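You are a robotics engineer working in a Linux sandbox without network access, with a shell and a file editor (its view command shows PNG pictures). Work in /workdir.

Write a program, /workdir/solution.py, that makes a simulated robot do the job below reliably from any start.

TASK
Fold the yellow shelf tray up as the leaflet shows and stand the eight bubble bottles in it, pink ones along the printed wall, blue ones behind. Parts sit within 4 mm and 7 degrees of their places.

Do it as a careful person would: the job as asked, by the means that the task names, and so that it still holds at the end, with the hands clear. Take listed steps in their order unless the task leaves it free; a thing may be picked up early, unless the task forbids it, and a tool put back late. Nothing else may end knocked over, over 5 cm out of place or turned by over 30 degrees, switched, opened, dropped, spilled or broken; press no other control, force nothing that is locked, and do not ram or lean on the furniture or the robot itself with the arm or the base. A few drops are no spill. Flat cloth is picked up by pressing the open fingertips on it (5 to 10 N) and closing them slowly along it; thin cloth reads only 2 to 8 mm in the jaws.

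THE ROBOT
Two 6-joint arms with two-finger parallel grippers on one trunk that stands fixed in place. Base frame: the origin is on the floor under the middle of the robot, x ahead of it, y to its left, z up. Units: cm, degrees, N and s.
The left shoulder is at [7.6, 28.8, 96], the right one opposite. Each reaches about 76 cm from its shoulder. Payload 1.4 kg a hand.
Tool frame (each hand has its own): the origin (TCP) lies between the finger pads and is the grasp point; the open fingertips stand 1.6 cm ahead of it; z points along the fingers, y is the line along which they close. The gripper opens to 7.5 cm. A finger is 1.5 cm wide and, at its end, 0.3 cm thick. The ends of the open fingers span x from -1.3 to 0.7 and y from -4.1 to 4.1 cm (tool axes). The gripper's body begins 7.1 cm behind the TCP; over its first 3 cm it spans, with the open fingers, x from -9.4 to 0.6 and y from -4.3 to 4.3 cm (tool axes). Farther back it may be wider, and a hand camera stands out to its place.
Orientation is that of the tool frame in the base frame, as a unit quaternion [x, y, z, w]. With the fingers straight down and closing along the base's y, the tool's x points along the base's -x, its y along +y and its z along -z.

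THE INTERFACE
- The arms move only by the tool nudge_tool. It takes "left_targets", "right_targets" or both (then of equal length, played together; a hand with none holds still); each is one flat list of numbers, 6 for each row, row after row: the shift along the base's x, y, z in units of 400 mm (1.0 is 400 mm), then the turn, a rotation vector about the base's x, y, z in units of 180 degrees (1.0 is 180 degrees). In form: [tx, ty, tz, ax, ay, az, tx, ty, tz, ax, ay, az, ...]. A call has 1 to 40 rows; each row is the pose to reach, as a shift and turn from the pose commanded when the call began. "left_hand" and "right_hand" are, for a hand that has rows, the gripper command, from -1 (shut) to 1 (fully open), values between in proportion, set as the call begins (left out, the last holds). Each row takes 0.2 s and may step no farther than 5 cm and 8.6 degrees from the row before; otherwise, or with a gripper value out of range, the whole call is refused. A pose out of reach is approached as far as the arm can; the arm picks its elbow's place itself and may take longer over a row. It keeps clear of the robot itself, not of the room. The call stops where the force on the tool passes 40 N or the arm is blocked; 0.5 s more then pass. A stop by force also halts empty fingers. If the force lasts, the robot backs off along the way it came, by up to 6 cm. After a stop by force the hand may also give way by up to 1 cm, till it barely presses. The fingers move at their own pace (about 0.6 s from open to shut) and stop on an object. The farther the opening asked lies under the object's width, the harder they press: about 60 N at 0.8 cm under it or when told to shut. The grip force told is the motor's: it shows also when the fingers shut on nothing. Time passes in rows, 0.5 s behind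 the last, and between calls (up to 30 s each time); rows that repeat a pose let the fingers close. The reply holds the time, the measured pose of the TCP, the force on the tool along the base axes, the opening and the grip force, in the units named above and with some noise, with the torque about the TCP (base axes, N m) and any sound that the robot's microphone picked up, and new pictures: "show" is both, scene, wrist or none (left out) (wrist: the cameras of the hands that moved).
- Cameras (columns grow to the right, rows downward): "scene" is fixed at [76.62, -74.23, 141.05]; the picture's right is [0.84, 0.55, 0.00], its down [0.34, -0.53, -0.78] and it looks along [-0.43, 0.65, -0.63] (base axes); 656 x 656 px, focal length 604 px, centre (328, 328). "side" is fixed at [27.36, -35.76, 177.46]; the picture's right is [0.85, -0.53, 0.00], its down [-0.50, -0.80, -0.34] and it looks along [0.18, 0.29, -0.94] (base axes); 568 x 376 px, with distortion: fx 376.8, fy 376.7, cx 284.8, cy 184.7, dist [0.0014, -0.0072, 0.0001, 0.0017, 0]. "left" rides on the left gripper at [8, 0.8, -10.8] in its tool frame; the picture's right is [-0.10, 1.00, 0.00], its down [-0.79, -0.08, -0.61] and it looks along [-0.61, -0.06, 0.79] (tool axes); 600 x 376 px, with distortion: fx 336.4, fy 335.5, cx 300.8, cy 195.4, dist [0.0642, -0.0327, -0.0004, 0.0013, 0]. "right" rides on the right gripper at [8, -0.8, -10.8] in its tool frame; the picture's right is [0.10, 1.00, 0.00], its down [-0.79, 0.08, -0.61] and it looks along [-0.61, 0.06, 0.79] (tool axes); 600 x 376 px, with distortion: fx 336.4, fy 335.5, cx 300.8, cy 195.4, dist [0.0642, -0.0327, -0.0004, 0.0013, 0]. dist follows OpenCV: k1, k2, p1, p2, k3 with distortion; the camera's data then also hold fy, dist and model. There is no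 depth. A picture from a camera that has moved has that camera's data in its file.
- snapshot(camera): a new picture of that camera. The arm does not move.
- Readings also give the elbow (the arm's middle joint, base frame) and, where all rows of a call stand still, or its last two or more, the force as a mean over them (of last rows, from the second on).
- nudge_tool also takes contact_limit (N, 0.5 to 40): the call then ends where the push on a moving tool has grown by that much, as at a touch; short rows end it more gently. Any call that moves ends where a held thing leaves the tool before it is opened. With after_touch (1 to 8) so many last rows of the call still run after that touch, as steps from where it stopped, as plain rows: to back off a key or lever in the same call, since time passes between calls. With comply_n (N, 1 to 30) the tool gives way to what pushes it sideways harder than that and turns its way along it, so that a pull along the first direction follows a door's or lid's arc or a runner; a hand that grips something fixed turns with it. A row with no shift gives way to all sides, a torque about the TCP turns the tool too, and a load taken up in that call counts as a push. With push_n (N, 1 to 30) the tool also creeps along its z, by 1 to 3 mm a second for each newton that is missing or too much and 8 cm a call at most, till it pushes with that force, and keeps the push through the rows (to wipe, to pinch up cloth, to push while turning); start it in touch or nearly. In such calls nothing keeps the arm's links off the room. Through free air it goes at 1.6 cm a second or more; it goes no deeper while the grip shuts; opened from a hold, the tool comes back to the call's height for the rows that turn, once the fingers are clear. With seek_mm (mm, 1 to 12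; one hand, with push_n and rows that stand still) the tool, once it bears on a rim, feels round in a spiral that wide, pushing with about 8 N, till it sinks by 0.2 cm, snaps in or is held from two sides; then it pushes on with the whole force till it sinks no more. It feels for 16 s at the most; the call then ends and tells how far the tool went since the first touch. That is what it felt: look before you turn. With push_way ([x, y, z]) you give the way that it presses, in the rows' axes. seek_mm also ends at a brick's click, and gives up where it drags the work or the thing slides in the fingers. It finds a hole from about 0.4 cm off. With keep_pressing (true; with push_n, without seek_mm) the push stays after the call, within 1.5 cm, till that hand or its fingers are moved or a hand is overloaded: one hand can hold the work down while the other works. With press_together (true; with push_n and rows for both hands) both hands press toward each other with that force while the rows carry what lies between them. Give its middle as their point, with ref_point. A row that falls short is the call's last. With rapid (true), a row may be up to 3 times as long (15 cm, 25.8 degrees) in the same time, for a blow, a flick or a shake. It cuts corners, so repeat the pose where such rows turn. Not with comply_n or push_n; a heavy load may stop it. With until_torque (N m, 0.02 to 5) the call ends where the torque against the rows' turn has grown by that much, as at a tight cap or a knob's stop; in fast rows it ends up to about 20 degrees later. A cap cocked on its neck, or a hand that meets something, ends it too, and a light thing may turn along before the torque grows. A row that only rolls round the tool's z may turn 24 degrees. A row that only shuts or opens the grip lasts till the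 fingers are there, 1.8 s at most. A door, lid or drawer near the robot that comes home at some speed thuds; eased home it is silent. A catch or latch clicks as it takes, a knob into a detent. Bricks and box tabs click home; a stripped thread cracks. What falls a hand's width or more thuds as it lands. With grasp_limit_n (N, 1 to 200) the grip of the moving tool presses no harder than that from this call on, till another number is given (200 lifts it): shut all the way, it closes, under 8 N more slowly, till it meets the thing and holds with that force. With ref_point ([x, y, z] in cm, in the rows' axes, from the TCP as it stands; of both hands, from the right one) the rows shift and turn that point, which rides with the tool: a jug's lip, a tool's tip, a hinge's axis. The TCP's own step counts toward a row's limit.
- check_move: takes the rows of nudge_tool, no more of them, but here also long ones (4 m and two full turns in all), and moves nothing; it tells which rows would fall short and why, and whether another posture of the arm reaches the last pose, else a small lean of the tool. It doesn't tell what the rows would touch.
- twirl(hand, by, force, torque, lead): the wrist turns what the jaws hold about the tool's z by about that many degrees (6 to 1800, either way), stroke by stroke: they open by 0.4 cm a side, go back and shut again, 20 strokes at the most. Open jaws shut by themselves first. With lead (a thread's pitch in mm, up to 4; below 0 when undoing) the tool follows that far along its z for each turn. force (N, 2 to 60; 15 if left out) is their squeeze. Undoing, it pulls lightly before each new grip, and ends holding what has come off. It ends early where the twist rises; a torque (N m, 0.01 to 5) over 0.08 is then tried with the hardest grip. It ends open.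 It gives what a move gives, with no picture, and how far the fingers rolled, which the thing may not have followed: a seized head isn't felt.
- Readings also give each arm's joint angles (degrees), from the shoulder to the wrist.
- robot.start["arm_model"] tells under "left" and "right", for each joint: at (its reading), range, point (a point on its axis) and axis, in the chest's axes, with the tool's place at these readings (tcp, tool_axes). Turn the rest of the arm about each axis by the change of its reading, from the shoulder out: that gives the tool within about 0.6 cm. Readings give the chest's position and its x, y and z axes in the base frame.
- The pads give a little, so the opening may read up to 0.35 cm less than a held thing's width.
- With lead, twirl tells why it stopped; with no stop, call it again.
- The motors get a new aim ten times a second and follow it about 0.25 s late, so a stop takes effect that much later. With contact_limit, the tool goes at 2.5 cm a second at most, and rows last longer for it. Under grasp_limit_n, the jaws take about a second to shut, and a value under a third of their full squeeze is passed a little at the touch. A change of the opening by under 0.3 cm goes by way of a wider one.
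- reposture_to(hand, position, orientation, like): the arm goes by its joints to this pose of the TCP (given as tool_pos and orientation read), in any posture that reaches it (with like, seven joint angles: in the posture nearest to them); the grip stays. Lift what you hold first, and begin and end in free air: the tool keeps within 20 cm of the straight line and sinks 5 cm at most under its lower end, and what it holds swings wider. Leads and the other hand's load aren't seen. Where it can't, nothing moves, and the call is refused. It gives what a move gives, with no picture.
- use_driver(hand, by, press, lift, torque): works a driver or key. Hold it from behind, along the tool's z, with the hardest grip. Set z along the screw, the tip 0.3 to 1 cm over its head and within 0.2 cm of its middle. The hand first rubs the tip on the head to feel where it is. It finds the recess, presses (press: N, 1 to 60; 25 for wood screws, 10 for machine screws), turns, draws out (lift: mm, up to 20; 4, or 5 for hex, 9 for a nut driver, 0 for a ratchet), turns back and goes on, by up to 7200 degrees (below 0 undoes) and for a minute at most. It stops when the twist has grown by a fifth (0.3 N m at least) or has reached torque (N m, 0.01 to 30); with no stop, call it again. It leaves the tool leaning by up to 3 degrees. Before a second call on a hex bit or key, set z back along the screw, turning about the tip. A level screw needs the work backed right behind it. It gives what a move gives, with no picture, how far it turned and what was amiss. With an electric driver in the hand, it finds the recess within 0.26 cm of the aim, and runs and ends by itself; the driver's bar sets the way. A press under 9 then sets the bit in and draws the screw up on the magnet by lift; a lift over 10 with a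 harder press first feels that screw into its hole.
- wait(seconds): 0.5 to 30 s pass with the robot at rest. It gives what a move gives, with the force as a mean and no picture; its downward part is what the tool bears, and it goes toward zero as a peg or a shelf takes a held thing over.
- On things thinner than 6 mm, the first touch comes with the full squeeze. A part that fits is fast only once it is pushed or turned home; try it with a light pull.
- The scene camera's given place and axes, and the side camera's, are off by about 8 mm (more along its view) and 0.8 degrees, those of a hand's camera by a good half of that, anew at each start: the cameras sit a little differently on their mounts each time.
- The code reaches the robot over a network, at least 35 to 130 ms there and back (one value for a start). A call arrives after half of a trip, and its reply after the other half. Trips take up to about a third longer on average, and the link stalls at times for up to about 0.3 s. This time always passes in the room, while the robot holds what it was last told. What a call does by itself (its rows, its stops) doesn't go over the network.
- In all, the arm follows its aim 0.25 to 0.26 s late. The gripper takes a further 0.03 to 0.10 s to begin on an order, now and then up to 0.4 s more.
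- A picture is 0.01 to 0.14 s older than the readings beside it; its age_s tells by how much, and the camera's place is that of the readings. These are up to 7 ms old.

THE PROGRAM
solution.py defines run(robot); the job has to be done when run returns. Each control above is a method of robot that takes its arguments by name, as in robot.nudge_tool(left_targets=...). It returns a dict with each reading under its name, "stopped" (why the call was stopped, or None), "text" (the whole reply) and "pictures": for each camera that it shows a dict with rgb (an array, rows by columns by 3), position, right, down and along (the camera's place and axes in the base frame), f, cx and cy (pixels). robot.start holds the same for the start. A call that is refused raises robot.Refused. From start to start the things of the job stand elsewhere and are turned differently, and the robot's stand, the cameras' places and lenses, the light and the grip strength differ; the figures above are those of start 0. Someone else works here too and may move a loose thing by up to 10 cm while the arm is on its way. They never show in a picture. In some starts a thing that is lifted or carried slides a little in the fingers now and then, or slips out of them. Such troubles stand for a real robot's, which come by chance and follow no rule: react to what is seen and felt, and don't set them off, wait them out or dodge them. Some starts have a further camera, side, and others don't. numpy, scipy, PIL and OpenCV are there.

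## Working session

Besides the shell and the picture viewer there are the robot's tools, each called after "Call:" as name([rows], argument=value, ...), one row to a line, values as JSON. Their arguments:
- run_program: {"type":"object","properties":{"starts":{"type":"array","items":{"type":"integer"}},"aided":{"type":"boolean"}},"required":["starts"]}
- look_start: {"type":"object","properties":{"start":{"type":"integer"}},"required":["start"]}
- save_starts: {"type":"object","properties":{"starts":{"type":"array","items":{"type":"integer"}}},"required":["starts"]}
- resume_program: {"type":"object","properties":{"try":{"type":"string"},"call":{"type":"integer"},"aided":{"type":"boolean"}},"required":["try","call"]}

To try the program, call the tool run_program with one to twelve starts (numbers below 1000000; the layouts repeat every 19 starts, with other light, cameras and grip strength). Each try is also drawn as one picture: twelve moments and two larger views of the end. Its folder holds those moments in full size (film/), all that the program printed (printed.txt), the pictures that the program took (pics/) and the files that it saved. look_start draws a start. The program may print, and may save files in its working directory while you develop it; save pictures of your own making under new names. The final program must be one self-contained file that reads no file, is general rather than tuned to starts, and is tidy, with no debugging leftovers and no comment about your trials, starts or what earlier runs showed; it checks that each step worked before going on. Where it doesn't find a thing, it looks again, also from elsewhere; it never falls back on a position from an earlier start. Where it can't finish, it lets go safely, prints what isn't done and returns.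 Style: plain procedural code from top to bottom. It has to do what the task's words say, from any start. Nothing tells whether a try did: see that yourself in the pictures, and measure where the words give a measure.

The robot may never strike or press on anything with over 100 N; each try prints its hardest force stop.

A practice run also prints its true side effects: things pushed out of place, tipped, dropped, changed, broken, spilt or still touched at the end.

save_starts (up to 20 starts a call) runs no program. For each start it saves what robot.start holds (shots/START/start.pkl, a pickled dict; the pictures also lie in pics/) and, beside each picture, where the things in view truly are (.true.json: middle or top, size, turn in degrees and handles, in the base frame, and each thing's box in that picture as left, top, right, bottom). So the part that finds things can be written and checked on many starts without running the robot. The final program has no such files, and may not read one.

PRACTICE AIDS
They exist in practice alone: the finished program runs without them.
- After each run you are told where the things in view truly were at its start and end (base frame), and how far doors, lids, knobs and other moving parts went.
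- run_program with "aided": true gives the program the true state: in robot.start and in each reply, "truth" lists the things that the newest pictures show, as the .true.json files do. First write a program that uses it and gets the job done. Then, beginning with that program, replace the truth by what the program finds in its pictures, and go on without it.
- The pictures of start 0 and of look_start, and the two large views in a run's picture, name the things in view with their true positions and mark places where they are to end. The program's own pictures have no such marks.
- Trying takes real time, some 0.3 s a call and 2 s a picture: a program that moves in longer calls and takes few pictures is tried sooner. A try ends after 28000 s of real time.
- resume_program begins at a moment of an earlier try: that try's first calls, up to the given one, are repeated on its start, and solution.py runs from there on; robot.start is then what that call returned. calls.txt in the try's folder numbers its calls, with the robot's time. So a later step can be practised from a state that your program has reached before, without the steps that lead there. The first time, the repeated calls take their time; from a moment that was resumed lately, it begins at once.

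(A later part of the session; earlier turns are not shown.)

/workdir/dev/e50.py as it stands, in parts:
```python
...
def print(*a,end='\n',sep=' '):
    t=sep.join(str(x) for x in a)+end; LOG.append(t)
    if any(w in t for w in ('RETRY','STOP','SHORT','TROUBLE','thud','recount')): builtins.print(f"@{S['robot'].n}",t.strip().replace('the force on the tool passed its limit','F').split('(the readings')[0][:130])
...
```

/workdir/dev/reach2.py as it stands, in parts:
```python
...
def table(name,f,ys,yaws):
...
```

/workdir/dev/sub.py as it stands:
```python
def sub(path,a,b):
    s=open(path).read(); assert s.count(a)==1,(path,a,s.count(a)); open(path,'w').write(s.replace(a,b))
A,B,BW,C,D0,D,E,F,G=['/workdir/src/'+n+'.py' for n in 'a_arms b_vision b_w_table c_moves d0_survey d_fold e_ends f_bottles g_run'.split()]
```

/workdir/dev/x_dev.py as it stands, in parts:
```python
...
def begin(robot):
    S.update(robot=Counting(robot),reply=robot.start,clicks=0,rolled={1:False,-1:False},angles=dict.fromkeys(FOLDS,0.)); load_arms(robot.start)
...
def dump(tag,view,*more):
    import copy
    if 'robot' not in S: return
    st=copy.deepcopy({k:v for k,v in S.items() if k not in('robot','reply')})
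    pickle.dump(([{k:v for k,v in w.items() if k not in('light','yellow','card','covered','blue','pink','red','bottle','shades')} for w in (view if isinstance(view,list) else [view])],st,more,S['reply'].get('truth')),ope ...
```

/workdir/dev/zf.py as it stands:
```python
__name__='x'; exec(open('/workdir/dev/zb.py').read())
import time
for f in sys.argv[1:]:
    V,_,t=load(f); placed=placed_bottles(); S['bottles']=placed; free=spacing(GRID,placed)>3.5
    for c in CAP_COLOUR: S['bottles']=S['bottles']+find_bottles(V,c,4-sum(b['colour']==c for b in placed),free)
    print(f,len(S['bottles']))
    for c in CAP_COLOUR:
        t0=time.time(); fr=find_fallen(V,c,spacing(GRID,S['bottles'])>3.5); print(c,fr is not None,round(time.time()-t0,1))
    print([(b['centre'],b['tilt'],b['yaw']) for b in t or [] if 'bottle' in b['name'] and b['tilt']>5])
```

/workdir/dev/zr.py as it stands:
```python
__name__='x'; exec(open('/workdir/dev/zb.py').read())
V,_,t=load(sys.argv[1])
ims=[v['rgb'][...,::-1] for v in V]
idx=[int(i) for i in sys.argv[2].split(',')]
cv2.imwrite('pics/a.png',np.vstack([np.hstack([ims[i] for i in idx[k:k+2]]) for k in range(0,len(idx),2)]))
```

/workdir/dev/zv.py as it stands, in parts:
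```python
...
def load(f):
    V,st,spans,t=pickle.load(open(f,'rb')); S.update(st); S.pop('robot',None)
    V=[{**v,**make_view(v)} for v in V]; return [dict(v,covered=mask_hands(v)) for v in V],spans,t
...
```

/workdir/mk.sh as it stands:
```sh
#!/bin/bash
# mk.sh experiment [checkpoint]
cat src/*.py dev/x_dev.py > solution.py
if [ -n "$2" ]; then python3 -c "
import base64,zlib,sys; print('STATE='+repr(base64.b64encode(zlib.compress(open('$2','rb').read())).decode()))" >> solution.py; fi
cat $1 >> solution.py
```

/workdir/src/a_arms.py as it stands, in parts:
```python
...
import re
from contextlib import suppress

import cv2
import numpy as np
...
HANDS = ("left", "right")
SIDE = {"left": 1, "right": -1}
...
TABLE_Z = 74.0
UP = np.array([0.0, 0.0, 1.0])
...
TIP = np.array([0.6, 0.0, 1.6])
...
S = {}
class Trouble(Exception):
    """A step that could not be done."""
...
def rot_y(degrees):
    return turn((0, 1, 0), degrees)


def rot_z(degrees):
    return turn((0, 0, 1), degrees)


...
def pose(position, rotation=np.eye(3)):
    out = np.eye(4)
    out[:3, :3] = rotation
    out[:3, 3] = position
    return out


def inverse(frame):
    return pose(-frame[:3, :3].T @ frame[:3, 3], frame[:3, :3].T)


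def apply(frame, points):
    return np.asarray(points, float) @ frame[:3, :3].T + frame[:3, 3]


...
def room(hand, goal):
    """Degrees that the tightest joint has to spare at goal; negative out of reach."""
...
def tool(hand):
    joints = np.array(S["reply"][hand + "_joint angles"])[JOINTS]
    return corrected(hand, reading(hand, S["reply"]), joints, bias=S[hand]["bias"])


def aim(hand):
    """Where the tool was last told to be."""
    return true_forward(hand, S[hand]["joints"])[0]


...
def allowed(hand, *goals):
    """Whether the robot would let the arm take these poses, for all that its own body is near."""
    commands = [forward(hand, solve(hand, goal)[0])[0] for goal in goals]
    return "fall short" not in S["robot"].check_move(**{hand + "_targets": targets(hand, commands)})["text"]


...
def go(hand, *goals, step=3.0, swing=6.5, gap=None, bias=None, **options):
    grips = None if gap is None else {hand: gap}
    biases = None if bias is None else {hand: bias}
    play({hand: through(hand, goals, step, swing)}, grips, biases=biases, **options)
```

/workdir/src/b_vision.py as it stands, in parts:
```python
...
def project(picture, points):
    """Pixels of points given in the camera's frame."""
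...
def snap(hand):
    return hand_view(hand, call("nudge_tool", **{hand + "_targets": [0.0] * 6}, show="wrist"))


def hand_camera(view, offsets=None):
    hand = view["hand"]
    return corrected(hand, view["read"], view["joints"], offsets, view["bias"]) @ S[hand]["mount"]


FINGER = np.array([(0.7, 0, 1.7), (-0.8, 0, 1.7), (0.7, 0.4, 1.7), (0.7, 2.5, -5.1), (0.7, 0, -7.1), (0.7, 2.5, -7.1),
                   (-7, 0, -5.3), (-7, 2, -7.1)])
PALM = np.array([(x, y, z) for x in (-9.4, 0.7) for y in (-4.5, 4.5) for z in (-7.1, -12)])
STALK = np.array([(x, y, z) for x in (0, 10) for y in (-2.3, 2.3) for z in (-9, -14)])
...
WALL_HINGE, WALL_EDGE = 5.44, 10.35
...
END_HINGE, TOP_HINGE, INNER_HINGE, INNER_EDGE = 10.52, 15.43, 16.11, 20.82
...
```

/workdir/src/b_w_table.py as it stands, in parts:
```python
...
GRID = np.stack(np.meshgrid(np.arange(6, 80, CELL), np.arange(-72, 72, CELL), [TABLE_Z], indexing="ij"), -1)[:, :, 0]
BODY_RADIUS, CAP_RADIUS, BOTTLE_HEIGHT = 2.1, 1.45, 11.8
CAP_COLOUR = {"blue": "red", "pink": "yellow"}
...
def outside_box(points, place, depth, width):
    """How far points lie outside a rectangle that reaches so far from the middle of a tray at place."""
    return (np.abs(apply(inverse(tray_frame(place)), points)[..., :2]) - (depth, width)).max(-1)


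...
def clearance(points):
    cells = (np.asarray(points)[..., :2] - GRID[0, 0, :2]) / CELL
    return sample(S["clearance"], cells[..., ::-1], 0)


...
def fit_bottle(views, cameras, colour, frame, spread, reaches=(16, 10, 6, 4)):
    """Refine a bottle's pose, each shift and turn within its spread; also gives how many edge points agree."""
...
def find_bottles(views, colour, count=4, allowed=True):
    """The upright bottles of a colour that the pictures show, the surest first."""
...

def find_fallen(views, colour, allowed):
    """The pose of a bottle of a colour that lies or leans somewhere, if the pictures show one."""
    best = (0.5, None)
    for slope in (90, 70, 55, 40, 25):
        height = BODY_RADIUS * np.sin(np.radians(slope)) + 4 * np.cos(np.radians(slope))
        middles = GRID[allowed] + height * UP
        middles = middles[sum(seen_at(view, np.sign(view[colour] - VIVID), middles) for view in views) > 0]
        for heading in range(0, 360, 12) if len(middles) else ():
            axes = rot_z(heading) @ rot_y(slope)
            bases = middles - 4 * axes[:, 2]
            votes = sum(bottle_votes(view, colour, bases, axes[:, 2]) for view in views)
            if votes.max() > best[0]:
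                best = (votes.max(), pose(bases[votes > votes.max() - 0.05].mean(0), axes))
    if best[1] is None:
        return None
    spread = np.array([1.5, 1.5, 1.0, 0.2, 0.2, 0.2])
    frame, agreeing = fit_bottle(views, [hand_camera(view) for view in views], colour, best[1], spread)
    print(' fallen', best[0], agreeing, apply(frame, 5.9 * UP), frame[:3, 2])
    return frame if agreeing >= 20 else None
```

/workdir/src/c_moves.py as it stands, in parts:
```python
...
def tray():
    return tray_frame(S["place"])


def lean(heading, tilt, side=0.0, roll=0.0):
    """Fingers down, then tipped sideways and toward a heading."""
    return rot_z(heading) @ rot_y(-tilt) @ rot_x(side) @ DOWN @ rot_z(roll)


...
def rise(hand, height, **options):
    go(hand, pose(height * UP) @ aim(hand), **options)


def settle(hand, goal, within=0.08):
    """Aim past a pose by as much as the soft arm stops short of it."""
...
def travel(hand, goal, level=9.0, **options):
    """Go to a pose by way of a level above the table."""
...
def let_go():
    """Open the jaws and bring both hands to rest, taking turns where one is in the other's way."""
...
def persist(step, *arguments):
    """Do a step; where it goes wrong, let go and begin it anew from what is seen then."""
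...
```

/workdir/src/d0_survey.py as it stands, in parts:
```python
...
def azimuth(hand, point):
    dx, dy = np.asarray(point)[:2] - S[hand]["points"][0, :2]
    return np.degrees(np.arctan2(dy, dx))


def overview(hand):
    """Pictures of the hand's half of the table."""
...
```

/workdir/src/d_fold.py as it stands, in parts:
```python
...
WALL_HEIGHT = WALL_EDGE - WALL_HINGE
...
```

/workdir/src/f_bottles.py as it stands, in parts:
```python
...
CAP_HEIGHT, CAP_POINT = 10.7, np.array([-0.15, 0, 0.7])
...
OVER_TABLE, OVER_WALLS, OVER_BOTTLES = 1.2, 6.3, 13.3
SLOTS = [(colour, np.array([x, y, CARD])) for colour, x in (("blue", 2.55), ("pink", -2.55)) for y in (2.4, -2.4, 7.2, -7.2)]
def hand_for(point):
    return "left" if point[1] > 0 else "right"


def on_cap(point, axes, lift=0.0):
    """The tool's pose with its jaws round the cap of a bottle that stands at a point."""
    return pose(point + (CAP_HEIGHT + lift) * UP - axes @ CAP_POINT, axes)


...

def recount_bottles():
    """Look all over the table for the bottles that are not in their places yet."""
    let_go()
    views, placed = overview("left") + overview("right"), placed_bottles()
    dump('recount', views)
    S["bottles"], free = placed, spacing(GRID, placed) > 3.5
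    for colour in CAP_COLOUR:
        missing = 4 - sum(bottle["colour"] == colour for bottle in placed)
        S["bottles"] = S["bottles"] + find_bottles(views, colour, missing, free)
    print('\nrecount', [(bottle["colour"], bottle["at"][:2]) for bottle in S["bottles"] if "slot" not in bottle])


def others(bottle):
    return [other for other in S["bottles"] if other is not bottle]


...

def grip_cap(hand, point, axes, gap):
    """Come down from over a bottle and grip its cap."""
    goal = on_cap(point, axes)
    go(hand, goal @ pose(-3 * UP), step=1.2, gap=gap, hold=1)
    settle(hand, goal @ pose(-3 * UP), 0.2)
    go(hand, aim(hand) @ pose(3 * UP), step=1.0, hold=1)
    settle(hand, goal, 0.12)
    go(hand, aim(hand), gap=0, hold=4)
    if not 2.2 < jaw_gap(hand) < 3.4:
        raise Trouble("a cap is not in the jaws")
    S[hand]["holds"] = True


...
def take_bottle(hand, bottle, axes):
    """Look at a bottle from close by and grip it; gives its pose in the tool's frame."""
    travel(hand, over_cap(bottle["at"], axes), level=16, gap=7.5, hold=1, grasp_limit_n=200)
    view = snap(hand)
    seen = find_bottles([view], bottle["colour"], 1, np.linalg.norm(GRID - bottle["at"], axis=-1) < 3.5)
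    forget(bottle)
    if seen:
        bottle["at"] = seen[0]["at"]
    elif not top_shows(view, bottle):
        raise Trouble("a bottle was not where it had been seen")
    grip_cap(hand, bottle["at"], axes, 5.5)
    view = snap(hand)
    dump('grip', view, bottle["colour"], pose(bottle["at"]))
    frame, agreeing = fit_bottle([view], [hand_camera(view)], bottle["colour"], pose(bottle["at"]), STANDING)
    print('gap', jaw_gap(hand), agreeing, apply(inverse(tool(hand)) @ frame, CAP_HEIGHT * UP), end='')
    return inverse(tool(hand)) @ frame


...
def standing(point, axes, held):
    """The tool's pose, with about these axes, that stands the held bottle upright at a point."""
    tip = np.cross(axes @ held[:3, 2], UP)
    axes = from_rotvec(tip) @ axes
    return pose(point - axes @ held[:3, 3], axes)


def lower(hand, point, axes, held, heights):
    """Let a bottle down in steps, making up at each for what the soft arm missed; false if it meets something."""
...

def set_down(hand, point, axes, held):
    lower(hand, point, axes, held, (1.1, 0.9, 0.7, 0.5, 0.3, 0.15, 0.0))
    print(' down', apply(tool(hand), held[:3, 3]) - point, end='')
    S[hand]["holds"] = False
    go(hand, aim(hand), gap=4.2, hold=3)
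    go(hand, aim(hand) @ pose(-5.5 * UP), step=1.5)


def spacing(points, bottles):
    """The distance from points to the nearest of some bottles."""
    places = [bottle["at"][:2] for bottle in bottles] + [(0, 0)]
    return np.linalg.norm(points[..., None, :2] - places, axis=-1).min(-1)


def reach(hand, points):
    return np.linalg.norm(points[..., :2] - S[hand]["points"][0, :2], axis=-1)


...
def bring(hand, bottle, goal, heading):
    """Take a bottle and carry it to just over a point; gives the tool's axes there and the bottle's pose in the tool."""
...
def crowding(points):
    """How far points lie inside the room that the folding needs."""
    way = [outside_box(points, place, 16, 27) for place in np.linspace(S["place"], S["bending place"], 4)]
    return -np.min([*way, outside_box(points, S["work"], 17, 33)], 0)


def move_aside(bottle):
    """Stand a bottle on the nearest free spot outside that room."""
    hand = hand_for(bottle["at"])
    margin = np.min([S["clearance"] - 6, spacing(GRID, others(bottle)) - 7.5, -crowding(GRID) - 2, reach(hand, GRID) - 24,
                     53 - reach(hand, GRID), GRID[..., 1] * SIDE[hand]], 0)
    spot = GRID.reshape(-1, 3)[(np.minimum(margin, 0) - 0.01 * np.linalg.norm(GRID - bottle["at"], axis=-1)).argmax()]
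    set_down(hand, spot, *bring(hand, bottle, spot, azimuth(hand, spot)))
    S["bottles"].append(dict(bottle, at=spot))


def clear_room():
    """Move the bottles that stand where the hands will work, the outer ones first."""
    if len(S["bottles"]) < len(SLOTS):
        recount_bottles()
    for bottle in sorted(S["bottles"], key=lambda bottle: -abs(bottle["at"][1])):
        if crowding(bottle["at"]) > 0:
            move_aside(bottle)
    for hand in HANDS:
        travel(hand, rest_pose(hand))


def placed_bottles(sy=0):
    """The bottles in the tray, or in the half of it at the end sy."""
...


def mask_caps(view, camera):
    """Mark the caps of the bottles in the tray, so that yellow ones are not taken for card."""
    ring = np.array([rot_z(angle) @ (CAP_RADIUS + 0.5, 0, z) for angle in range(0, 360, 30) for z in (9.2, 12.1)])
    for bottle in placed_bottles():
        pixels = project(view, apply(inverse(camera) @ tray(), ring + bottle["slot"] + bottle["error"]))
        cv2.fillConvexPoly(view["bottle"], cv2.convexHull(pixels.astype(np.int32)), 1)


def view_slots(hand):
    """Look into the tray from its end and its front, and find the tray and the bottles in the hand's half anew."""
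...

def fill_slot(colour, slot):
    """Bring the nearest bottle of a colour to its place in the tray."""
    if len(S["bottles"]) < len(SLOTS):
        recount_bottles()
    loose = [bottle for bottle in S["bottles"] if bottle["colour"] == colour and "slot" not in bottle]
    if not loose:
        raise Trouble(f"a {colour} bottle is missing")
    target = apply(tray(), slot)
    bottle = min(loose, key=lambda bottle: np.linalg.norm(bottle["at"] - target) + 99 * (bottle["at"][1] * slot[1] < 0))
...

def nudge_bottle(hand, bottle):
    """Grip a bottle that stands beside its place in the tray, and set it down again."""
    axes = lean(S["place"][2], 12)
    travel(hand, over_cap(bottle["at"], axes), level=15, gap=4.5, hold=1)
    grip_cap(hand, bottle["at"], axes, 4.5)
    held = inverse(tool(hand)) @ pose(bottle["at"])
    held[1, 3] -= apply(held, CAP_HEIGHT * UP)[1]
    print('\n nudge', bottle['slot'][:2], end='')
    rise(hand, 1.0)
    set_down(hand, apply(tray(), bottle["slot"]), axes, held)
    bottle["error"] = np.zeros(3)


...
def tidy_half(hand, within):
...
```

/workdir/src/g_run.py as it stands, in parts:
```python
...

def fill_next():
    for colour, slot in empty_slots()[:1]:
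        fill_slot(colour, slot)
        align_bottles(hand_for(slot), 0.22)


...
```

```bash
cd /workdir; python3 - <<'X'
exec(open('dev/sub.py').read())
sub(BW,'''def find_fallen(views, colour, allowed):
    """The pose of a bottle of a colour that lies or leans somewhere, if the pictures show one."""
    best = (0.5, None)
''','''def mask_cylinder(mask, view, frame, radius, heights):
    """Mark the pixels of a cylinder posed in the camera's frame."""
    rings = apply(frame, [rot_z(angle) @ (radius, 0, z) for angle in range(0, 360, 30) for z in heights])
    if rings[:, 2].min() > 3:
        cv2.fillConvexPoly(mask, cv2.convexHull(project(view, rings).astype(np.int32)), 1)


def find_fallen(views, colour):
    """The pose of a bottle of a colour that lies or leans among the known ones, if the pictures show one."""
    views = [dict(view, covered=view["covered"].copy()) for view in views]
    for view, bottle in product(views, S["bottles"]):
        mask_cylinder(view["covered"], view, inverse(hand_camera(view)) @ pose(bottle["at"]), BODY_RADIUS + 0.3, (0, 11))
    best = (0.5, None)
''')
sub(BW,'''GRID[allowed] + height * UP''','''GRID[S["clearance"] > 0.5] + height * UP''')
sub(A,'''from contextlib import suppress
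''','''from contextlib import suppress
from itertools import product
''')
sub(F,'''def mask_caps(view, camera):
    """Mark the caps of the bottles in the tray, so that yellow ones are not taken for card."""
    ring = np.array([rot_z(angle) @ (CAP_RADIUS + 0.5, 0, z) for angle in range(0, 360, 30) for z in (9.2, 12.1)])
    for bottle in placed_bottles():
        pixels = project(view, apply(inverse(camera) @ tray(), ring + bottle["slot"] + bottle["error"]))
        cv2.fillConvexPoly(view["bottle"], cv2.convexHull(pixels.astype(np.int32)), 1)
''','''def mask_caps(view, camera):
    """Mark the caps of the bottles in the tray, so that yellow ones are not taken for card."""
    for bottle in placed_bottles():
        frame = inverse(camera) @ tray() @ pose(bottle["slot"] + bottle["error"])
        mask_cylinder(view["bottle"], view, frame, CAP_RADIUS + 0.5, (9.2, 12.1))
''')
s=open(F).read()
i,j=s.index('def recount_bottles'),s.index('def others')
s=s[:i]+s[j:]
open(F,'w').write(s)
sub(F,'''def grip_cap(hand, point, axes, gap):
    """Come down from over a bottle and grip its cap."""
    goal = on_cap(point, axes)
''','''def grip_cap(hand, goal, gap):
    """Come along the fingers to a pose round a bottle's cap, and grip it."""
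''')
sub(F,'grip_cap(hand, bottle["at"], axes, 5.5)','grip_cap(hand, on_cap(bottle["at"], axes), 5.5)')
sub(F,'grip_cap(hand, bottle["at"], axes, 4.5)','grip_cap(hand, on_cap(bottle["at"], axes), 4.5)')
sub(F,'''def set_down(hand, point, axes, held):
    lower(hand, point, axes, held, (1.1, 0.9, 0.7, 0.5, 0.3, 0.15, 0.0))
    print(' down', apply(tool(hand), held[:3, 3]) - point, end='')
    S[hand]["holds"] = False
    go(hand, aim(hand), gap=4.2, hold=3)
    go(hand, aim(hand) @ pose(-5.5 * UP), step=1.5)
''','''def release(hand):
    S[hand]["holds"] = False
    go(hand, aim(hand), gap=4.2, hold=3)
    go(hand, aim(hand) @ pose(-5.5 * UP), step=1.5)


def set_down(hand, point, axes, held):
    lower(hand, point, axes, held, (1.1, 0.9, 0.7, 0.5, 0.3, 0.15, 0.0))
    print(' down', apply(tool(hand), held[:3, 3]) - point, end='')
    release(hand)
''')
s=open(F).read()
i,j=s.index('def move_aside'),s.index('def clear_room')
s=s[:i]+'''def best_spot(margins, near):
    """Of the grid points that keep all margins, or break them least, the nearest to a point."""
    return GRID.reshape(-1, 3)[(np.minimum(np.min(margins, 0), 0) - 0.01 * np.linalg.norm(GRID - near, axis=-1)).argmax()]


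def move_bottle(bottle, *margins):
    """Stand a bottle on the nearest free spot that keeps some margins; gives it as it stands then."""
    hand = hand_for(bottle["at"])
    spot = best_spot([*margins, spacing(GRID, others(bottle)) - 7.5, reach(hand, GRID) - 24, 53 - reach(hand, GRID)], bottle["at"])
    set_down(hand, spot, *bring(hand, bottle, spot, azimuth(hand, spot)))
    S["bottles"].append(dict(bottle, at=spot))
    return S["bottles"][-1]


'''+s[j:]
open(F,'w').write(s)
sub(F,'''            move_aside(bottle)
''','''            move_bottle(bottle, S["clearance"] - 6, -crowding(GRID) - 2, GRID[..., 1] * np.sign(bottle["at"][1]))
''')
s=open(F).read()
i,j=s.index('def fill_slot'),s.index('def nudge_bottle')
s=s[:i]+'''def insert_bottle(bottle, slot):
    """Carry a bottle to the tray's end, or to its side if others stand in the way, and over the wall to its place."""
    hand, sy = hand_for(slot), np.sign(slot[1])
    target = apply(tray(), slot - S[hand]["drift"])
    gate = apply(tray(), (slot[0] - 0.5, 14.3 * sy, 0))
    inside = target + tray()[:3, 1] * sy * (0.5 if abs(slot[1]) < 5 else -0.1)
    if spacing(np.linspace(gate, inside, 12), placed_bottles()).min() < 4.3:
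        gate, inside = apply(tray(), (9.3 * np.sign(slot[0]), slot[1], 0)), target
    axes, held = bring(hand, bottle, gate, S["place"][2])
    go(hand, *[standing(point + OVER_WALLS * UP, axes, held) for point in (gate, inside - 0.3 * tray()[:3, 0])], step=2.0)
    if not lower(hand, inside, axes, held, (OVER_WALLS - 0.4, 5.6, 3.5, 1.5)):
        go(hand, *[standing(point + OVER_WALLS * UP, axes, held) for point in (inside, gate)], step=1.5)
        set_down(hand, gate, axes, held)
        raise Trouble("a bottle did not go into the tray")
    set_down(hand, target, axes, held)
    bottle.update(slot=slot, error=np.zeros(3), at=target)
    S["bottles"].append(bottle)
    view_slots(hand)
    S[hand]["drift"] = np.clip(S[hand]["drift"] + 0.6 * bottle["error"], -0.4, 0.4)


def fill_slot(colour, slot):
    """Bring the nearest bottle of a colour to a place in the tray, by way of the other hand if need be."""
    hand, target = hand_for(slot), apply(tray(), slot)
    loose = [bottle for bottle in S["bottles"] if bottle["colour"] == colour and "slot" not in bottle]
    if not loose:
        raise Trouble(f"a {colour} bottle is missing")
    bottle = min(loose, key=lambda bottle: np.linalg.norm(bottle["at"] - target) + 99 * (hand_for(bottle["at"]) != hand))
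    if outside_box(bottle["at"], S["place"], WALL_HINGE, END_HINGE) < 0:
        bottle.update(slot=slot, error=(apply(inverse(tray()), bottle["at"]) - slot) * [1, 1, 0])
        view_slots(hand)
        return
    if hand_for(bottle["at"]) != hand:
        bottle = move_bottle(bottle, S["clearance"] - 3, outside_box(GRID, S["place"], 10, 16), GRID[..., 1] * SIDE[hand] - 1)
    tidy_half(hand, 0.35)
    insert_bottle(bottle, slot)


'''+s[j:]
open(F,'w').write(s)
sub(G,'''def fill_next():
''','''def fill_next():
    if len(S["bottles"]) < len(SLOTS):
        recount_bottles()
''')
open('src/f_fallen.py','w').write('''

# ---------------------------------------------------------------- fallen bottles

WRIST = PALM.clip(-4.5, None) * [1, 1, 2] + [2, 0, 0]
HAND_POINTS = np.concatenate([((part[:, None] + part) / 2).reshape(-1, 3)
                              for part in (PALM, STALK, WRIST, FINGER + [0, 2.6, 0], (FINGER + [0, 2.6, 0]) * [1, -1, 1])])


def cap_pose(x, y, z, heading, tilt):
    axes = lean(heading, tilt)
    return pose((x, y, z) - axes @ CAP_POINT, axes)


def headroom(points):
    """How far points stay from the standing bottles and the tray's walls; well below zero under the table."""
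    height = points[:, 2] - TABLE_Z
    bottles = np.maximum(spacing(points, S["bottles"]) - BODY_RADIUS, height - BOTTLE_HEIGHT)
    walls = np.maximum(np.abs(outside_box(points, S["place"], WALL_HINGE, END_HINGE)), height - WALL_HEIGHT)
    return np.minimum(np.minimum(bottles, walls), 3 * height)


def righting_ways(hand, frame, spot):
    """Ways for the jaws on the cap of a fallen bottle that stand it on a spot or lay it there crosswise, with costs."""
    axis, cap = frame[:3, 2], apply(frame, CAP_HEIGHT * UP)
    slope, ahead = np.degrees(np.arccos(axis[2])), azimuth(hand, cap)
    for side, tilt in [*product([1], range(-40, 30, 10)), *product([-1], (-40, -30, -20, 0))]:
        heading = (np.degrees(np.arctan2(side * axis[1], side * axis[0])) - ahead + 180) % 360 - 180 + ahead
        start = [*cap, heading, side * tilt]
        ends = [(CAP_HEIGHT, yaw, tilt + slope) for yaw in range(-90, 91, 30)]
        ends += [(BODY_RADIUS, yaw, tilt + slope - 90) for yaw in (-90, 90)]
        for (height, yaw, final), lift in product(ends, (4, 8, 14)):
            end = [*(spot + height * UP), azimuth(hand, spot) + yaw, side * final]
            way = [cap_pose(*row) for row in (start, *np.linspace(start, end, 7) + [0, 0, lift, 0, 0], end)]
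            body = apply(inverse(way[0]) @ frame, np.outer(range(0, 10, 2), UP))
            hand_room = min(headroom(apply(stop, HAND_POINTS)).min() for stop in way)
            body_room = min(headroom(apply(stop, body)).min() - BODY_RADIUS for stop in way[1:-1])
            cost = lift / 20 + abs(final) / 100 + abs(end[3] - heading) / 300 + (height < CAP_HEIGHT)
            yield cost - 2 * min(hand_room, 1.2) - min(body_room, 0.8), way


def right_bottle(colour, frame):
    """Take a fallen bottle by its cap and stand it up, or first turn it so that this can be done."""
    hand = hand_for(frame[:3, 3])
    spot = best_spot([S["clearance"] - 6, spacing(GRID, S["bottles"]) - 14, outside_box(GRID, S["place"], 12, 21),
                      3 - np.abs(reach(hand, GRID) - 33), GRID[..., 1] * SIDE[hand] - 5], frame[:3, 3])
    for _, way in sorted(righting_ways(hand, frame, spot), key=lambda plan: plan[0]):
        over = way[0] @ pose(-7 * UP)
        if all(room(hand, goal) > 2 for goal in (*way[::-1], over)) and allowed(hand, over, *way):
            break
    else:
        raise Trouble("a fallen bottle is out of reach")
    print('\\n right', _, spot, [np.r_[w[:3, 3], w[:3, 2]] for w in (way[0], way[1], way[-1])], end='')
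    travel(hand, over, level=18, gap=7.5, hold=1, grasp_limit_n=200)
    view = snap(hand)
    dump('fallen', view, colour, frame)
    spread = np.array([0.8, 0.8, 0.15, 0.03, 0.03, 0.1])
    seen, agreeing = fit_bottle([view], [hand_camera(view)], colour, frame, spread, (24, 16, 10, 6, 4))
    print(' close', agreeing, apply(seen, 5.9 * UP), seen[:3, 2], end='')
    if agreeing < 10:
        raise Trouble("a fallen bottle was not where it had been seen")
    way[:2] = [seen @ inverse(frame) @ stop for stop in way[:2]]
    grip_cap(hand, way[0], 5.2)
    go(hand, *way[1:-1], pose(UP) @ way[-1], step=1.5, swing=5, hold=1)
    settle(hand, way[-1], 0.15)
    release(hand)


def recount_bottles():
    """Look all over the table for the bottles that are not in their places yet, and stand up those that fell."""
    for _ in range(6):
        let_go()
        views, S["bottles"], fallen = overview("left") + overview("right"), placed_bottles(), []
        dump('recount', views)
        missing = {colour: 4 - sum(bottle["colour"] == colour for bottle in S["bottles"]) for colour in CAP_COLOUR}
        for colour in CAP_COLOUR:
            found = find_bottles(views, colour, missing[colour], spacing(GRID, placed_bottles()) > 3.5)
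            S["bottles"] += found
            missing[colour] -= len(found)
        print('\\nrecount', missing)
        for colour in CAP_COLOUR:
            frame = find_fallen(views, colour) if missing[colour] else None
            if frame is not None:
                right_bottle(colour, frame)
                break
        else:
            return
''')
X
sed -i 's/, S\["bottles"\], fallen = overview("left") + overview("right"), placed_bottles(), \[\]/, S["bottles"] = overview("left") + overview("right"), placed_bottles()/' src/f_fallen.py
sed -i "s/find_fallen(V,c,spacing(GRID,S\['bottles'\])>3.5)/find_fallen(V,c)/" dev/zf.py
python3 dev/zf.py runs/125_start27/recount_666.pkl runs/124_start24/recount_163.pkl
cat > dev/t31.py <<'E'
__name__='x'; exec(open('/workdir/dev/zb.py').read())
import time
V,_,t=load('runs/125_start27/recount_666.pkl')
print('wrist',WRIST.min(0),WRIST.max(0))
S['bottles']=[dict(at=np.array([x,y,74.])) for x,y in ((43.8,4.1),(43.7,-.6),(57.8,34.8),(50.4,35.2),(48.8,-37.5))]
hand='left'
for (x,y) in ((34,23),(46,22),(24,28),(52,15)):
  for hd in range(0,360,45):
    axes=rot_z(hd)@rot_y(90); frame=pose(np.array([x,y,76.1])-5.9*axes[:,2],axes); t0=time.time()
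    spot = best_spot([S["clearance"] - 6, spacing(GRID, S["bottles"]) - 14, outside_box(GRID, S["place"], 12, 21), 3 - np.abs(reach(hand, GRID) - 33), GRID[..., 1] * SIDE[hand] - 5], frame[:3, 3])
    for c, way in sorted(righting_ways(hand, frame, spot), key=lambda plan: plan[0]):
        over = way[0] @ pose(-7 * UP)
        if all(room(hand, goal) > 2 for goal in (*way[::-1], over)): break
    else: print(x,y,hd,'none'); continue
    print(x,y,hd,round(c,1),spot[:2],'up' if way[-1][2,3]>80 else 'LAY',way[0][:3,2],way[-1][:3,2],round(way[1][2,3]-way[0][2,3]),round(min(headroom(apply(stop, HAND_POINTS)).min() for stop in way),1),round(time.time()-t0,1))
E
python3 dev/t31.py
```

```text
runs/125_start27/recount_666.pkl 7
 fallen 3.8160586 163 [34.49 23.34 75.86] [-0.87 -0.49 -0.  ]
blue True 4.5
pink False 3.3
[([34.3, 23.2, 76.1], 90, 119.0)]
runs/124_start24/recount_163.pkl 8
blue False 0.2
pink False 0.9
[]
wrist [-2.5 -4.5 -9. ] [ 2.7  4.5 -9. ]
34 23 0 -2.2 [35.5 23. ] up [-0.34  0.   -0.94] [ 0.9   0.27 -0.34] 4 2.8 0.9
34 23 45 -2.2 [35.5 23. ] up [-0.12 -0.12 -0.98] [ 0.68  0.72 -0.17] 4 2.3 0.7
34 23 90 -2.5 [35.5 23. ] up [ 0.   -0.64 -0.77] [ 0.18  0.75 -0.64] 4 2.4 0.7
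34 23 135 -2.3 [38. 23.] up [ 0.45 -0.45 -0.77] [ 0.16  0.75 -0.64] 4 2.4 0.7
34 23 180 -2.2 [40. 23.] up [ 0.64 -0.   -0.77] [ 0.15  0.75 -0.64] 4 1.6 0.7
34 23 225 -2.4 [38. 27.] up [ 0.45  0.45 -0.77] [-0.07 -0.76 -0.64] 4 2.7 0.6
34 23 270 -2.1 [36. 29.] up [ 0.    0.17 -0.98] [ 0.46 -0.87 -0.17] 4 1.5 0.6
34 23 315 -2.1 [36. 27.] up [-0.12  0.12 -0.98] [ 0.41 -0.9  -0.17] 4 1.6 0.6
46 22 0 -1.7 [40. 23.] LAY [ 0.  0. -1.] [ 0.  0. -1.] 4 3.3 2.0
46 22 45 -0.7 [41. 23.] LAY [ 0.24  0.24 -0.94] [ 0.07  0.34 -0.94] 8 0.8 0.7
46 22 90 -0.7 [41. 23.] LAY [-0.    0.34 -0.94] [ 0.07  0.34 -0.94] 8 0.8 0.8
46 22 135 -1.8 [41. 23.] up [ 0.45 -0.45 -0.77] [ 0.15  0.75 -0.64] 4 0.9 1.3
46 22 180 -2.2 [41.5 24. ] up [ 0.64 -0.   -0.77] [ 0.13  0.76 -0.64] 4 1.6 0.8
46 22 225 -1.9 [41.5 24. ] LAY [ 0.  0. -1.] [ 0.  0. -1.] 4 2.0 0.8
46 22 270 -1.9 [41.5 24. ] LAY [-0.   -0.17 -0.98] [-0.03 -0.17 -0.98] 4 1.5 0.8
46 22 315 -1.8 [40.5 25. ] LAY [ 0.  0. -1.] [ 0.  0. -1.] 4 2.4 1.7
24 28 0 -2.5 [35.5 24. ] up [-0.64 -0.   -0.77] [ 0.75 -0.15 -0.64] 4 2.7 0.7
24 28 45 -2.5 [35.5 24. ] up [-0.45 -0.45 -0.77] [ 0.51  0.57 -0.64] 4 2.7 0.8
24 28 90 -2.4 [35.5 23. ] up [ 0.   -0.64 -0.77] [ 0.53  0.56 -0.64] 4 2.7 0.8
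24 28 135 -2.3 [35.5 24. ] up [ 0.45 -0.45 -0.77] [ 0.15  0.75 -0.64] 4 2.4 0.8
24 28 180 -1.7 [36. 28.] LAY [ 0.  0. -1.] [ 0.  0. -1.] 4 3.3 1.7
24 28 225 -2.2 [36. 32.] up [ 0.45  0.45 -0.77] [ 0.43 -0.64 -0.64] 4 2.7 0.8
24 28 270 -2.4 [35.5 36. ] up [ 0.    0.64 -0.77] [ 0.51 -0.57 -0.64] 4 2.7 0.8
24 28 315 -2.4 [35.5 36. ] up [-0.35  0.35 -0.87] [ 0.57 -0.65 -0.5 ] 4 2.0 0.7
52 15 0 -1.4 [41. 23.] LAY [ 0.17 -0.   -0.98] [ 0.03  0.17 -0.98] 8 2.9 2.0
52 15 45 -1.7 [41. 23.] LAY [ 0.  0. -1.] [ 0.  0. -1.] 8 3.2 1.3
52 15 90 -1.8 [41. 23.] LAY [ 0.  0. -1.] [ 0.  0. -1.] 8 3.2 0.8
52 15 135 -1.6 [41. 23.] LAY [ 0.  0. -1.] [ 0.  0. -1.] 8 1.6 1.1
52 15 180 0.2 [41. 23.] up [ 0.64 -0.   -0.77] [-0.15 -0.75 -0.64] 4 0.0 0.8
52 15 225 -0.0 [41.5 24. ] LAY [-0.24 -0.24 -0.94] [-0.06 -0.34 -0.94] 4 0.4 0.8
52 15 270 -1.8 [41.5 24. ] LAY [ 0.  0. -1.] [ 0.  0. -1.] 8 1.5 1.1
52 15 315 -1.7 [41. 23.] LAY [ 0.12 -0.12 -0.98] [-0.03 -0.17 -0.98] 4 1.7 1.7
```

```bash
cd /workdir; python3 - <<'X'
exec(open('dev/sub.py').read())
FF='src/f_fallen.py'
sub(FF,'WRIST = PALM.clip(-4.5, None) * [1, 1, 2] + [2, 0, 0]','WRIST = np.array(list(product((-4, 6), (-4.5, 4.5), (-13, -22))))')
sub(FF,'for yaw in range(-90, 91, 30)]','for yaw in range(-90, 91, 30) if tilt + slope < 65]')
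sub(FF,'(4, 8, 14)','(5, 8, 14)')
sub(FF,'np.outer(range(0, 10, 2), UP)','np.outer(range(1, 10, 2), UP)')
sub(FF,'for stop in way[1:-1])\n','for stop in way[1:])\n')
X
cat > dev/e57.py <<'E'
def knock(hand,b,heading):
    d=rot_z(heading)[:,0]; axes=lean(azimuth(hand,b['at']),15)
    P=lambda s,z: pose(b['at']+s*d+z*UP-axes@TIP,axes)
    travel(hand,P(-4.5,16),level=18,gap=0); go(hand,P(-4.5,10.3),step=1.5); go(hand,P(3.5,10.3),step=1.0); rise(hand,8)
def tb(): return [(t['centre'],t['tilt']) for t in S['reply'].get('truth',[]) if 'bottle' in t['name'] and t['tilt']>3]
@guard
def run(robot):
    begin(robot); persist(survey); rng=np.random.default_rng(int(S['place'][0]*100))
    for hand in HANDS:
        b=min((b for b in S['bottles'] if hand_for(b['at'])==hand),key=lambda b:abs(b['at'][1]))
        for _ in range(99):
            h=rng.uniform(0,360); ends=b['at']+np.outer([6,10,15],rot_z(h)[:,0])
            if spacing(ends,others(b)).min()>5 and clearance(ends).min()>4 and spacing(b['at']-4.5*rot_z(h)[:,0],others(b))>7: break
        knock(hand,b,h); print('\nknocked',hand,b['colour'],b['at'][:2],round(h))
        S['place0']=S['place']; persist(recount_bottles); print(len(S['bottles']),tb())
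E
./mk.sh dev/e57.py
```

```text
(no output)
```

Call:
run_program(starts=[32,33], aided=true)

```text
start 32: the program ran to its end; ended at 183 s after 100 calls; force stops 0; side effects: none; picture: runs/126_start32/film.png
truly, at the start (base frame, cm): yellow shelf tray middle [36.8, 2.6, 74.1], turned -97.0 degrees; small bubble bottle middle [22.1, 28.5, 79.9], turned 174.0 degrees; small bubble bottle middle [23.3, -21.9, 79.9], turned 23.0 degrees; small bubble bottle middle [25.0, 42.1, 79.9], turned 6.0 degrees; small bubble bottle middle [24.1, -30.9, 79.9], turned 80.0 degrees; small bubble bottle middle [39.7, -32.1, 79.9], turned 12.0 degrees; small bubble bottle middle [44.0, 31.3, 79.9], turned 16.0 degrees; small bubble bottle middle [30.8, -37.1, 79.9], turned 7.0 degrees; small bubble bottle middle [30.7, 27.5, 79.9], turned 150.0 degrees; yellow shelf tray left front ear middle [30.6, 16.0, 74.1], turned to -0.0 degrees (shut 90.0, open 0.0); yellow shelf tray front wall middle [28.9, 3.5, 74.1], turned to -0.0 degrees (shut 90.0, open 0.0); yellow shelf tray left outer wall middle [38.4, 15.5, 74.1], turned to 0.0 degrees (shut 90.0, open 0.0); yellow shelf tray left wall top middle [38.7, 18.2, 74.1], turned to -0.0 degrees (shut 90.0, open 0.0); yellow shelf tray right inner wall middle [34.6, -15.8, 74.1], turned to -0.0 degrees (shut 90.0, open 0.0); yellow shelf tray left inner wall middle [39.0, 21.0, 74.1], turned to -0.0 degrees (shut 90.0, open 0.0); yellow shelf tray right wall top middle [34.9, -13.1, 74.1], turned to -0.0 degrees (shut 90.0, open 0.0)
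truly, at the end (base frame, cm): yellow shelf tray middle [36.8, 2.6, 74.1], turned -97.0 degrees; small bubble bottle middle [22.1, 28.5, 79.9], turned 174.0 degrees; small bubble bottle middle [23.3, -21.9, 79.9], turned 23.0 degrees; small bubble bottle middle [25.0, 42.1, 79.9], turned 6.0 degrees; small bubble bottle middle [24.1, -30.9, 79.9], turned 80.0 degrees; small bubble bottle middle [39.7, -32.1, 79.9], turned 12.0 degrees; small bubble bottle middle [44.0, 31.3, 79.9], turned 16.0 degrees; small bubble bottle middle [30.8, -37.1, 79.9], turned 7.0 degrees; small bubble bottle middle [39.7, 44.6, 79.9], turned 148.0 degrees; yellow shelf tray right inner wall middle [34.6, -15.8, 74.1], turned to -0.0 degrees (shut 90.0, open 0.0); yellow shelf tray right front ear middle [27.6, -9.0, 74.1], turned to 0.0 degrees (shut 90.0, open 0.0); yellow shelf tray right wall top middle [34.9, -13.1, 74.1], turned to -0.0 degrees (shut 90.0, open 0.0); yellow shelf tray right outer wall middle [35.2, -10.3, 74.1], turned to 0.0 degrees (shut 90.0, open 0.0); yellow shelf tray left inner wall middle [39.0, 21.0, 74.1], turned to -0.0 degrees (shut 90.0, open 0.0); yellow shelf tray left front ear middle [30.6, 16.0, 74.1], turned to -0.0 degrees (shut 90.0, open 0.0); yellow shelf tray left wall top middle [38.7, 18.2, 74.1], turned to -0.0 degrees (shut 90.0, open 0.0)
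truly, parts that move: yellow shelf tray left front ear turns from 90 (shut) to 0 (open) degrees: -0 at the start, -0 to -0 on the way, -0 at the end; yellow shelf tray front wall turns from 90 (shut) to 0 (open) degrees: -0 at the start, -0 to -0 on the way, -0 at the end; yellow shelf tray left outer wall turns from 90 (shut) to 0 (open) degrees: 0 at the start, 0 to 0 on the way, 0 at the end; yellow shelf tray left wall top turns from 90 (shut) to 0 (open) degrees: -0 at the start, -0 to -0 on the way, -0 at the end; yellow shelf tray right inner wall turns from 90 (shut) to 0 (open) degrees: -0 at the start, -0 to -0 on the way, -0 at the end; yellow shelf tray left inner wall turns from 90 (shut) to 0 (open) degrees: -0 at the start, -0 to -0 on the way, -0 at the end; yellow shelf tray right wall top turns from 90 (shut) to 0 (open) degrees: -0 at the start, -0 to -0 on the way, -0 at the end; yellow shelf tray right outer wall turns from 90 (shut) to 0 (open) degrees: 0 at the start, 0 to 0 on the way, 0 at the end
rms 0.7207406859969359 13 [36.4   2.93 -6.24] [-0.08 -0.32  0.88  5.23  1.21 -0.13  1.31  0.82  1.96 -0.03  0.  ] [ 0.27 -0.6   0.47 -3.75 -0.66 -0.09  1.45  0.92 -1.36  0.03  0.15]

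knocked left pink [30.11 27.82] 56

recount {'blue': 0, 'pink': 1}
 fallen 3.15 108 [34.38 34.01 75.86] [0.55 0.84 0.03]

 right -2.3589355836189307 [38.5 45.  74. ] [array([37.13, 38.2 , 76.67, -0.27, -0.42, -0.87]), array([37.13, 38.2 , 81.67, -0.27, -0.42, -0.87]), array([38.11, 44.45, 84.94,  0.49,  0.7 , -0.52])] close 22 [34.31 33.92 75.91] [0.54 0.84 0.02]
recount {'blue': 0, 'pink': 0}
8 []

  SHORT call 100 ["right hand out of reach, approached as far as the arm can: row 5 (row 5: the arm would meet the robot's body; short by 1.3 cm and 2.0 degrees)"]
TROUBLE a pose was out of reach

start 33: the program ran to its end; ended at 486 s after 257 calls; force stops 0; side effects: none; picture: runs/126_start33/film.png
truly, at the start (base frame, cm): yellow shelf tray middle [36.7, 7.4, 74.1], turned -78.0 degrees; small bubble bottle middle [33.3, 34.7, 79.9], turned 3.0 degrees; small bubble bottle middle [26.6, -20.0, 79.9], turned 32.0 degrees; small bubble bottle middle [27.5, 41.5, 79.9], turned 152.0 degrees; small bubble bottle middle [31.0, -33.0, 79.9], turned 67.0 degrees; small bubble bottle middle [34.7, -21.2, 79.9], turned -70.0 degrees; small bubble bottle middle [51.7, 29.9, 79.9], turned 14.0 degrees; small bubble bottle middle [49.3, -18.3, 79.9], turned -18.0 degrees; small bubble bottle middle [53.3, 49.0, 79.9], turned 21.0 degrees; yellow shelf tray right front ear middle [31.8, -6.5, 74.1], turned to 0.0 degrees (shut 90.0, open 0.0); yellow shelf tray right wall top middle [40.1, -8.0, 74.1], turned to -0.0 degrees (shut 90.0, open 0.0); yellow shelf tray right outer wall middle [39.5, -5.3, 74.1], turned to 0.0 degrees (shut 90.0, open 0.0); yellow shelf tray right inner wall middle [40.7, -10.7, 74.1], turned to -0.0 degrees (shut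 90.0, open 0.0); yellow shelf tray front wall middle [29.0, 5.7, 74.1], turned to -0.0 degrees (shut 90.0, open 0.0); yellow shelf tray right back ear middle [47.0, -3.2, 74.1], turned to -0.0 degrees (shut 90.0, open 0.0); yellow shelf tray back wall middle [44.4, 9.1, 74.1], turned to -0.0 degrees (shut 90.0, open 0.0)
truly, at the end (base frame, cm): yellow shelf tray middle [36.7, 7.4, 74.1], turned -78.0 degrees; small bubble bottle middle [33.3, 34.7, 79.9], turned 3.0 degrees; small bubble bottle middle [26.6, -20.0, 79.9], turned 32.0 degrees; small bubble bottle middle [27.5, 41.5, 79.9], turned 152.0 degrees; small bubble bottle middle [31.0, -33.0, 79.9], turned 67.0 degrees; small bubble bottle middle [34.7, -21.2, 79.9], turned -70.0 degrees; small bubble bottle middle [27.8, 58.5, 76.1], turned 46.0 degrees; small bubble bottle middle [49.3, -18.3, 79.9], turned -18.0 degrees; small bubble bottle middle [53.3, 49.0, 79.9], turned 21.0 degrees; yellow shelf tray left inner wall middle [32.7, 25.5, 74.1], turned to -0.0 degrees (shut 90.0, open 0.0); yellow shelf tray left wall top middle [33.3, 22.8, 74.1], turned to -0.0 degrees (shut 90.0, open 0.0); yellow shelf tray left outer wall middle [33.9, 20.1, 74.1], turned to 0.0 degrees (shut 90.0, open 0.0); yellow shelf tray left back ear middle [41.6, 21.4, 74.1], turned to 0.0 degrees (shut 90.0, open 0.0); yellow shelf tray left front ear middle [26.4, 18.0, 74.1], turned to -0.0 degrees (shut 90.0, open 0.0); yellow shelf tray right inner wall middle [40.7, -10.7, 74.1], turned to -0.0 degrees (shut 90.0, open 0.0); yellow shelf tray right front ear middle [31.8, -6.5, 74.1], turned to 0.0 degrees (shut 90.0, open 0.0)
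truly, parts that move: yellow shelf tray right front ear turns from 90 (shut) to 0 (open) degrees: 0 at the start, 0 to 0 on the way, 0 at the end; yellow shelf tray right wall top turns from 90 (shut) to 0 (open) degrees: -0 at the start, -0 to -0 on the way, -0 at the end; yellow shelf tray right outer wall turns from 90 (shut) to 0 (open) degrees: 0 at the start, 0 to 0 on the way, 0 at the end; yellow shelf tray right inner wall turns from 90 (shut) to 0 (open) degrees: -0 at the start, -0 to -0 on the way, -0 at the end; yellow shelf tray front wall turns from 90 (shut) to 0 (open) degrees: -0 at the start, -0 to -0 on the way, -0 at the end; yellow shelf tray right back ear turns from 90 (shut) to 0 (open) degrees: -0 at the start, -0 to -0 on the way, -0 at the end; yellow shelf tray back wall turns from 90 (shut) to 0 (open) degrees: -0 at the start, -0 to -0 on the way, -0 at the end; yellow shelf tray left inner wall turns from 90 (shut) to 0 (open) degrees: -0 at the start, -0 to -0 on the way, -0 at the end
ol;  [-2.1, 0.0, 0.5] [-0.4, 0.5, -0.5]

RETRY recount_bottles () stopped in row 8 (left hand): the held thing left the tool; the commanded pose is now the measured one

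recount {'blue': 0, 'pink': 1}
 fallen 2.5 126 [50.06 22.79 75.85] [-0.17 -0.99 -0.01]

 right -1.6113652642043528 [31.5 55.  74. ] [array([49.27, 18.21, 76.48,  0.  ,  0.  , -1.  ]), array([49.27, 18.21, 84.48,  0.  ,  0.  , -1.  ]), array([31.39, 55.11, 76.8 ,  0.01, -0.01, -1.  ])] close 16 [50.06 22.48 75.93] [-0.17 -0.99 -0.02]
recount {'blue': 0, 'pink': 1}
 fallen 1.0 25 [27.63 55.98 78.68] [ 0.07 -0.78  0.62]

 right -2.490336619681811 [30.  56.5 74. ] [array([27.99, 51.85, 82.26, -0.03,  0.34, -0.94]), array([27.99, 51.85, 87.26, -0.03,  0.34, -0.94]), array([29.82, 56.66, 85.37,  0.39, -0.35, -0.85])] close 11 [26.27 57.47 78.97] [ 0.15 -0.8   0.58]
RETRY recount_bottles () a cap is not in the jaws

recount {'blue': 0, 'pink': 1}
 fallen 1.0 25 [27.57 56.04 78.59] [ 0.08 -0.78  0.62]

 right -2.491363570303431 [30.  56.5 74. ] [array([28.01, 51.9 , 82.15, -0.04,  0.34, -0.94]), array([28.01, 51.9 , 87.15, -0.04,  0.34, -0.94]), array([29.82, 56.66, 85.37,  0.39, -0.35, -0.85])] close 12 [26.59 56.77 78.79] [ 0.09 -0.81  0.58]
RETRY recount_bottles () a cap is not in the jaws

recount {'blue': 0, 'pink': 1}
 fallen 1.0 24 [27.66 56.04 78.64] [ 0.09 -0.79  0.61]

 right -2.488403455289415 [30.  56.5 74. ] [array([28.11, 51.89, 82.18, -0.04,  0.34, -0.94]), array([28.11, 51.89, 87.18, -0.04,  0.34, -0.94]), array([29.82, 56.67, 85.37,  0.4 , -0.36, -0.85])] close 10 [27.13 56.41 78.75] [ 0.07 -0.8   0.59]
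RETRY recount_bottles () a cap is not in the jaws

recount {'blue': 0, 'pink': 1}
 fallen 1.0 28 [27.78 55.83 78.65] [ 0.02 -0.77  0.64]

 right -2.496144298644465 [30.  56.5 74. ] [array([27.89, 51.77, 82.34, -0.01,  0.34, -0.94]), array([27.89, 51.77, 87.34, -0.01,  0.34, -0.94]), array([29.84, 56.65, 85.38,  0.37, -0.34, -0.87])] close 12 [26.09 56.01 78.71] [ 0.13 -0.76  0.63]
RETRY recount_bottles () a cap is not in the jaws

recount {'blue': 0, 'pink': 1}
 fallen 1.0 25 [27.66 56.05 78.59] [ 0.07 -0.78  0.62]

 right -2.492975712270704 [30.  56.5 74. ] [array([28.04, 51.93, 82.18, -0.03,  0.34, -0.94]), array([28.04, 51.93, 87.18, -0.03,  0.34, -0.94]), array([29.82, 56.66, 85.38,  0.39, -0.35, -0.85])] close 4 [26.93 57.37 78.71] [ 0.1  -0.79  0.61]
RETRY recount_bottles () a fallen bottle was not where it had been seen
TROUBLE a fallen bottle was not where it had been seen
```

```bash
cd /workdir; grep -v '^$' runs/126_start33/printed.txt | head -8 | cut -c1-420; ls runs/126_start33/*.pkl | tr '\n' ' '; python3 dev/zr.py $(ls runs/126_start33/recount_*.pkl | sort -t_ -k3 -n | head -1) 0,1,2,3
```

```text
rms 0.8579203850424622 14 [36.59  7.47 12.31] [-0.07 -0.89  0.39 -2.35 -0.4   0.75  1.26  0.85 -0.85  0.17  0.1 ] [-0.34  0.14  0.56  2.68 -1.14  0.37  1.49  1.03  1.45 -0.17  0.13]
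knocked left pink [51.55 29.94] 256
recount {'blue': 0, 'pink': 1}
 fallen 2.5 127 [49.97 22.78 75.93] [-0.2  -0.98 -0.02]
 right -1.6046859222246308 [31.5 55.  74. ] [array([48.99, 17.93, 76.56,  0.  ,  0.  , -1.  ]), array([48.99, 17.93, 84.56,  0.  ,  0.  , -1.  ]), array([31.6 , 54.9 , 76.8 ,  0.01, -0.01, -1.  ])] close 43 [49.97 22.5  76.05] [-0.21 -0.98 -0.01]
  left-tool call 70 stopped in row 8 (left hand): the held thing left the tool;  [-2.1, 0.0, 0.5] [-0.4, 0.5, -0.5]
RETRY recount_bottles () stopped in row 8 (left hand): the held thing left the tool; the commanded pose is now the measured one
recount {'blue': 0, 'pink': 1}
runs/126_start33/fallen_101.pkl runs/126_start33/fallen_135.pkl runs/126_start33/fallen_168.pkl runs/126_start33/fallen_197.pkl runs/126_start33/fallen_227.pkl runs/126_start33/fallen_257.pkl runs/126_start33/fallen_65.pkl runs/126_start33/recount_132.pkl runs/126_start33/recount_165.pkl runs/126_start33/recount_194.pkl runs/126_start33/recount_224.pkl runs/126_start33/recount_254.pkl runs/126_start33/recount_62.pkl runs/126_start33/recount_98.pkl 
```

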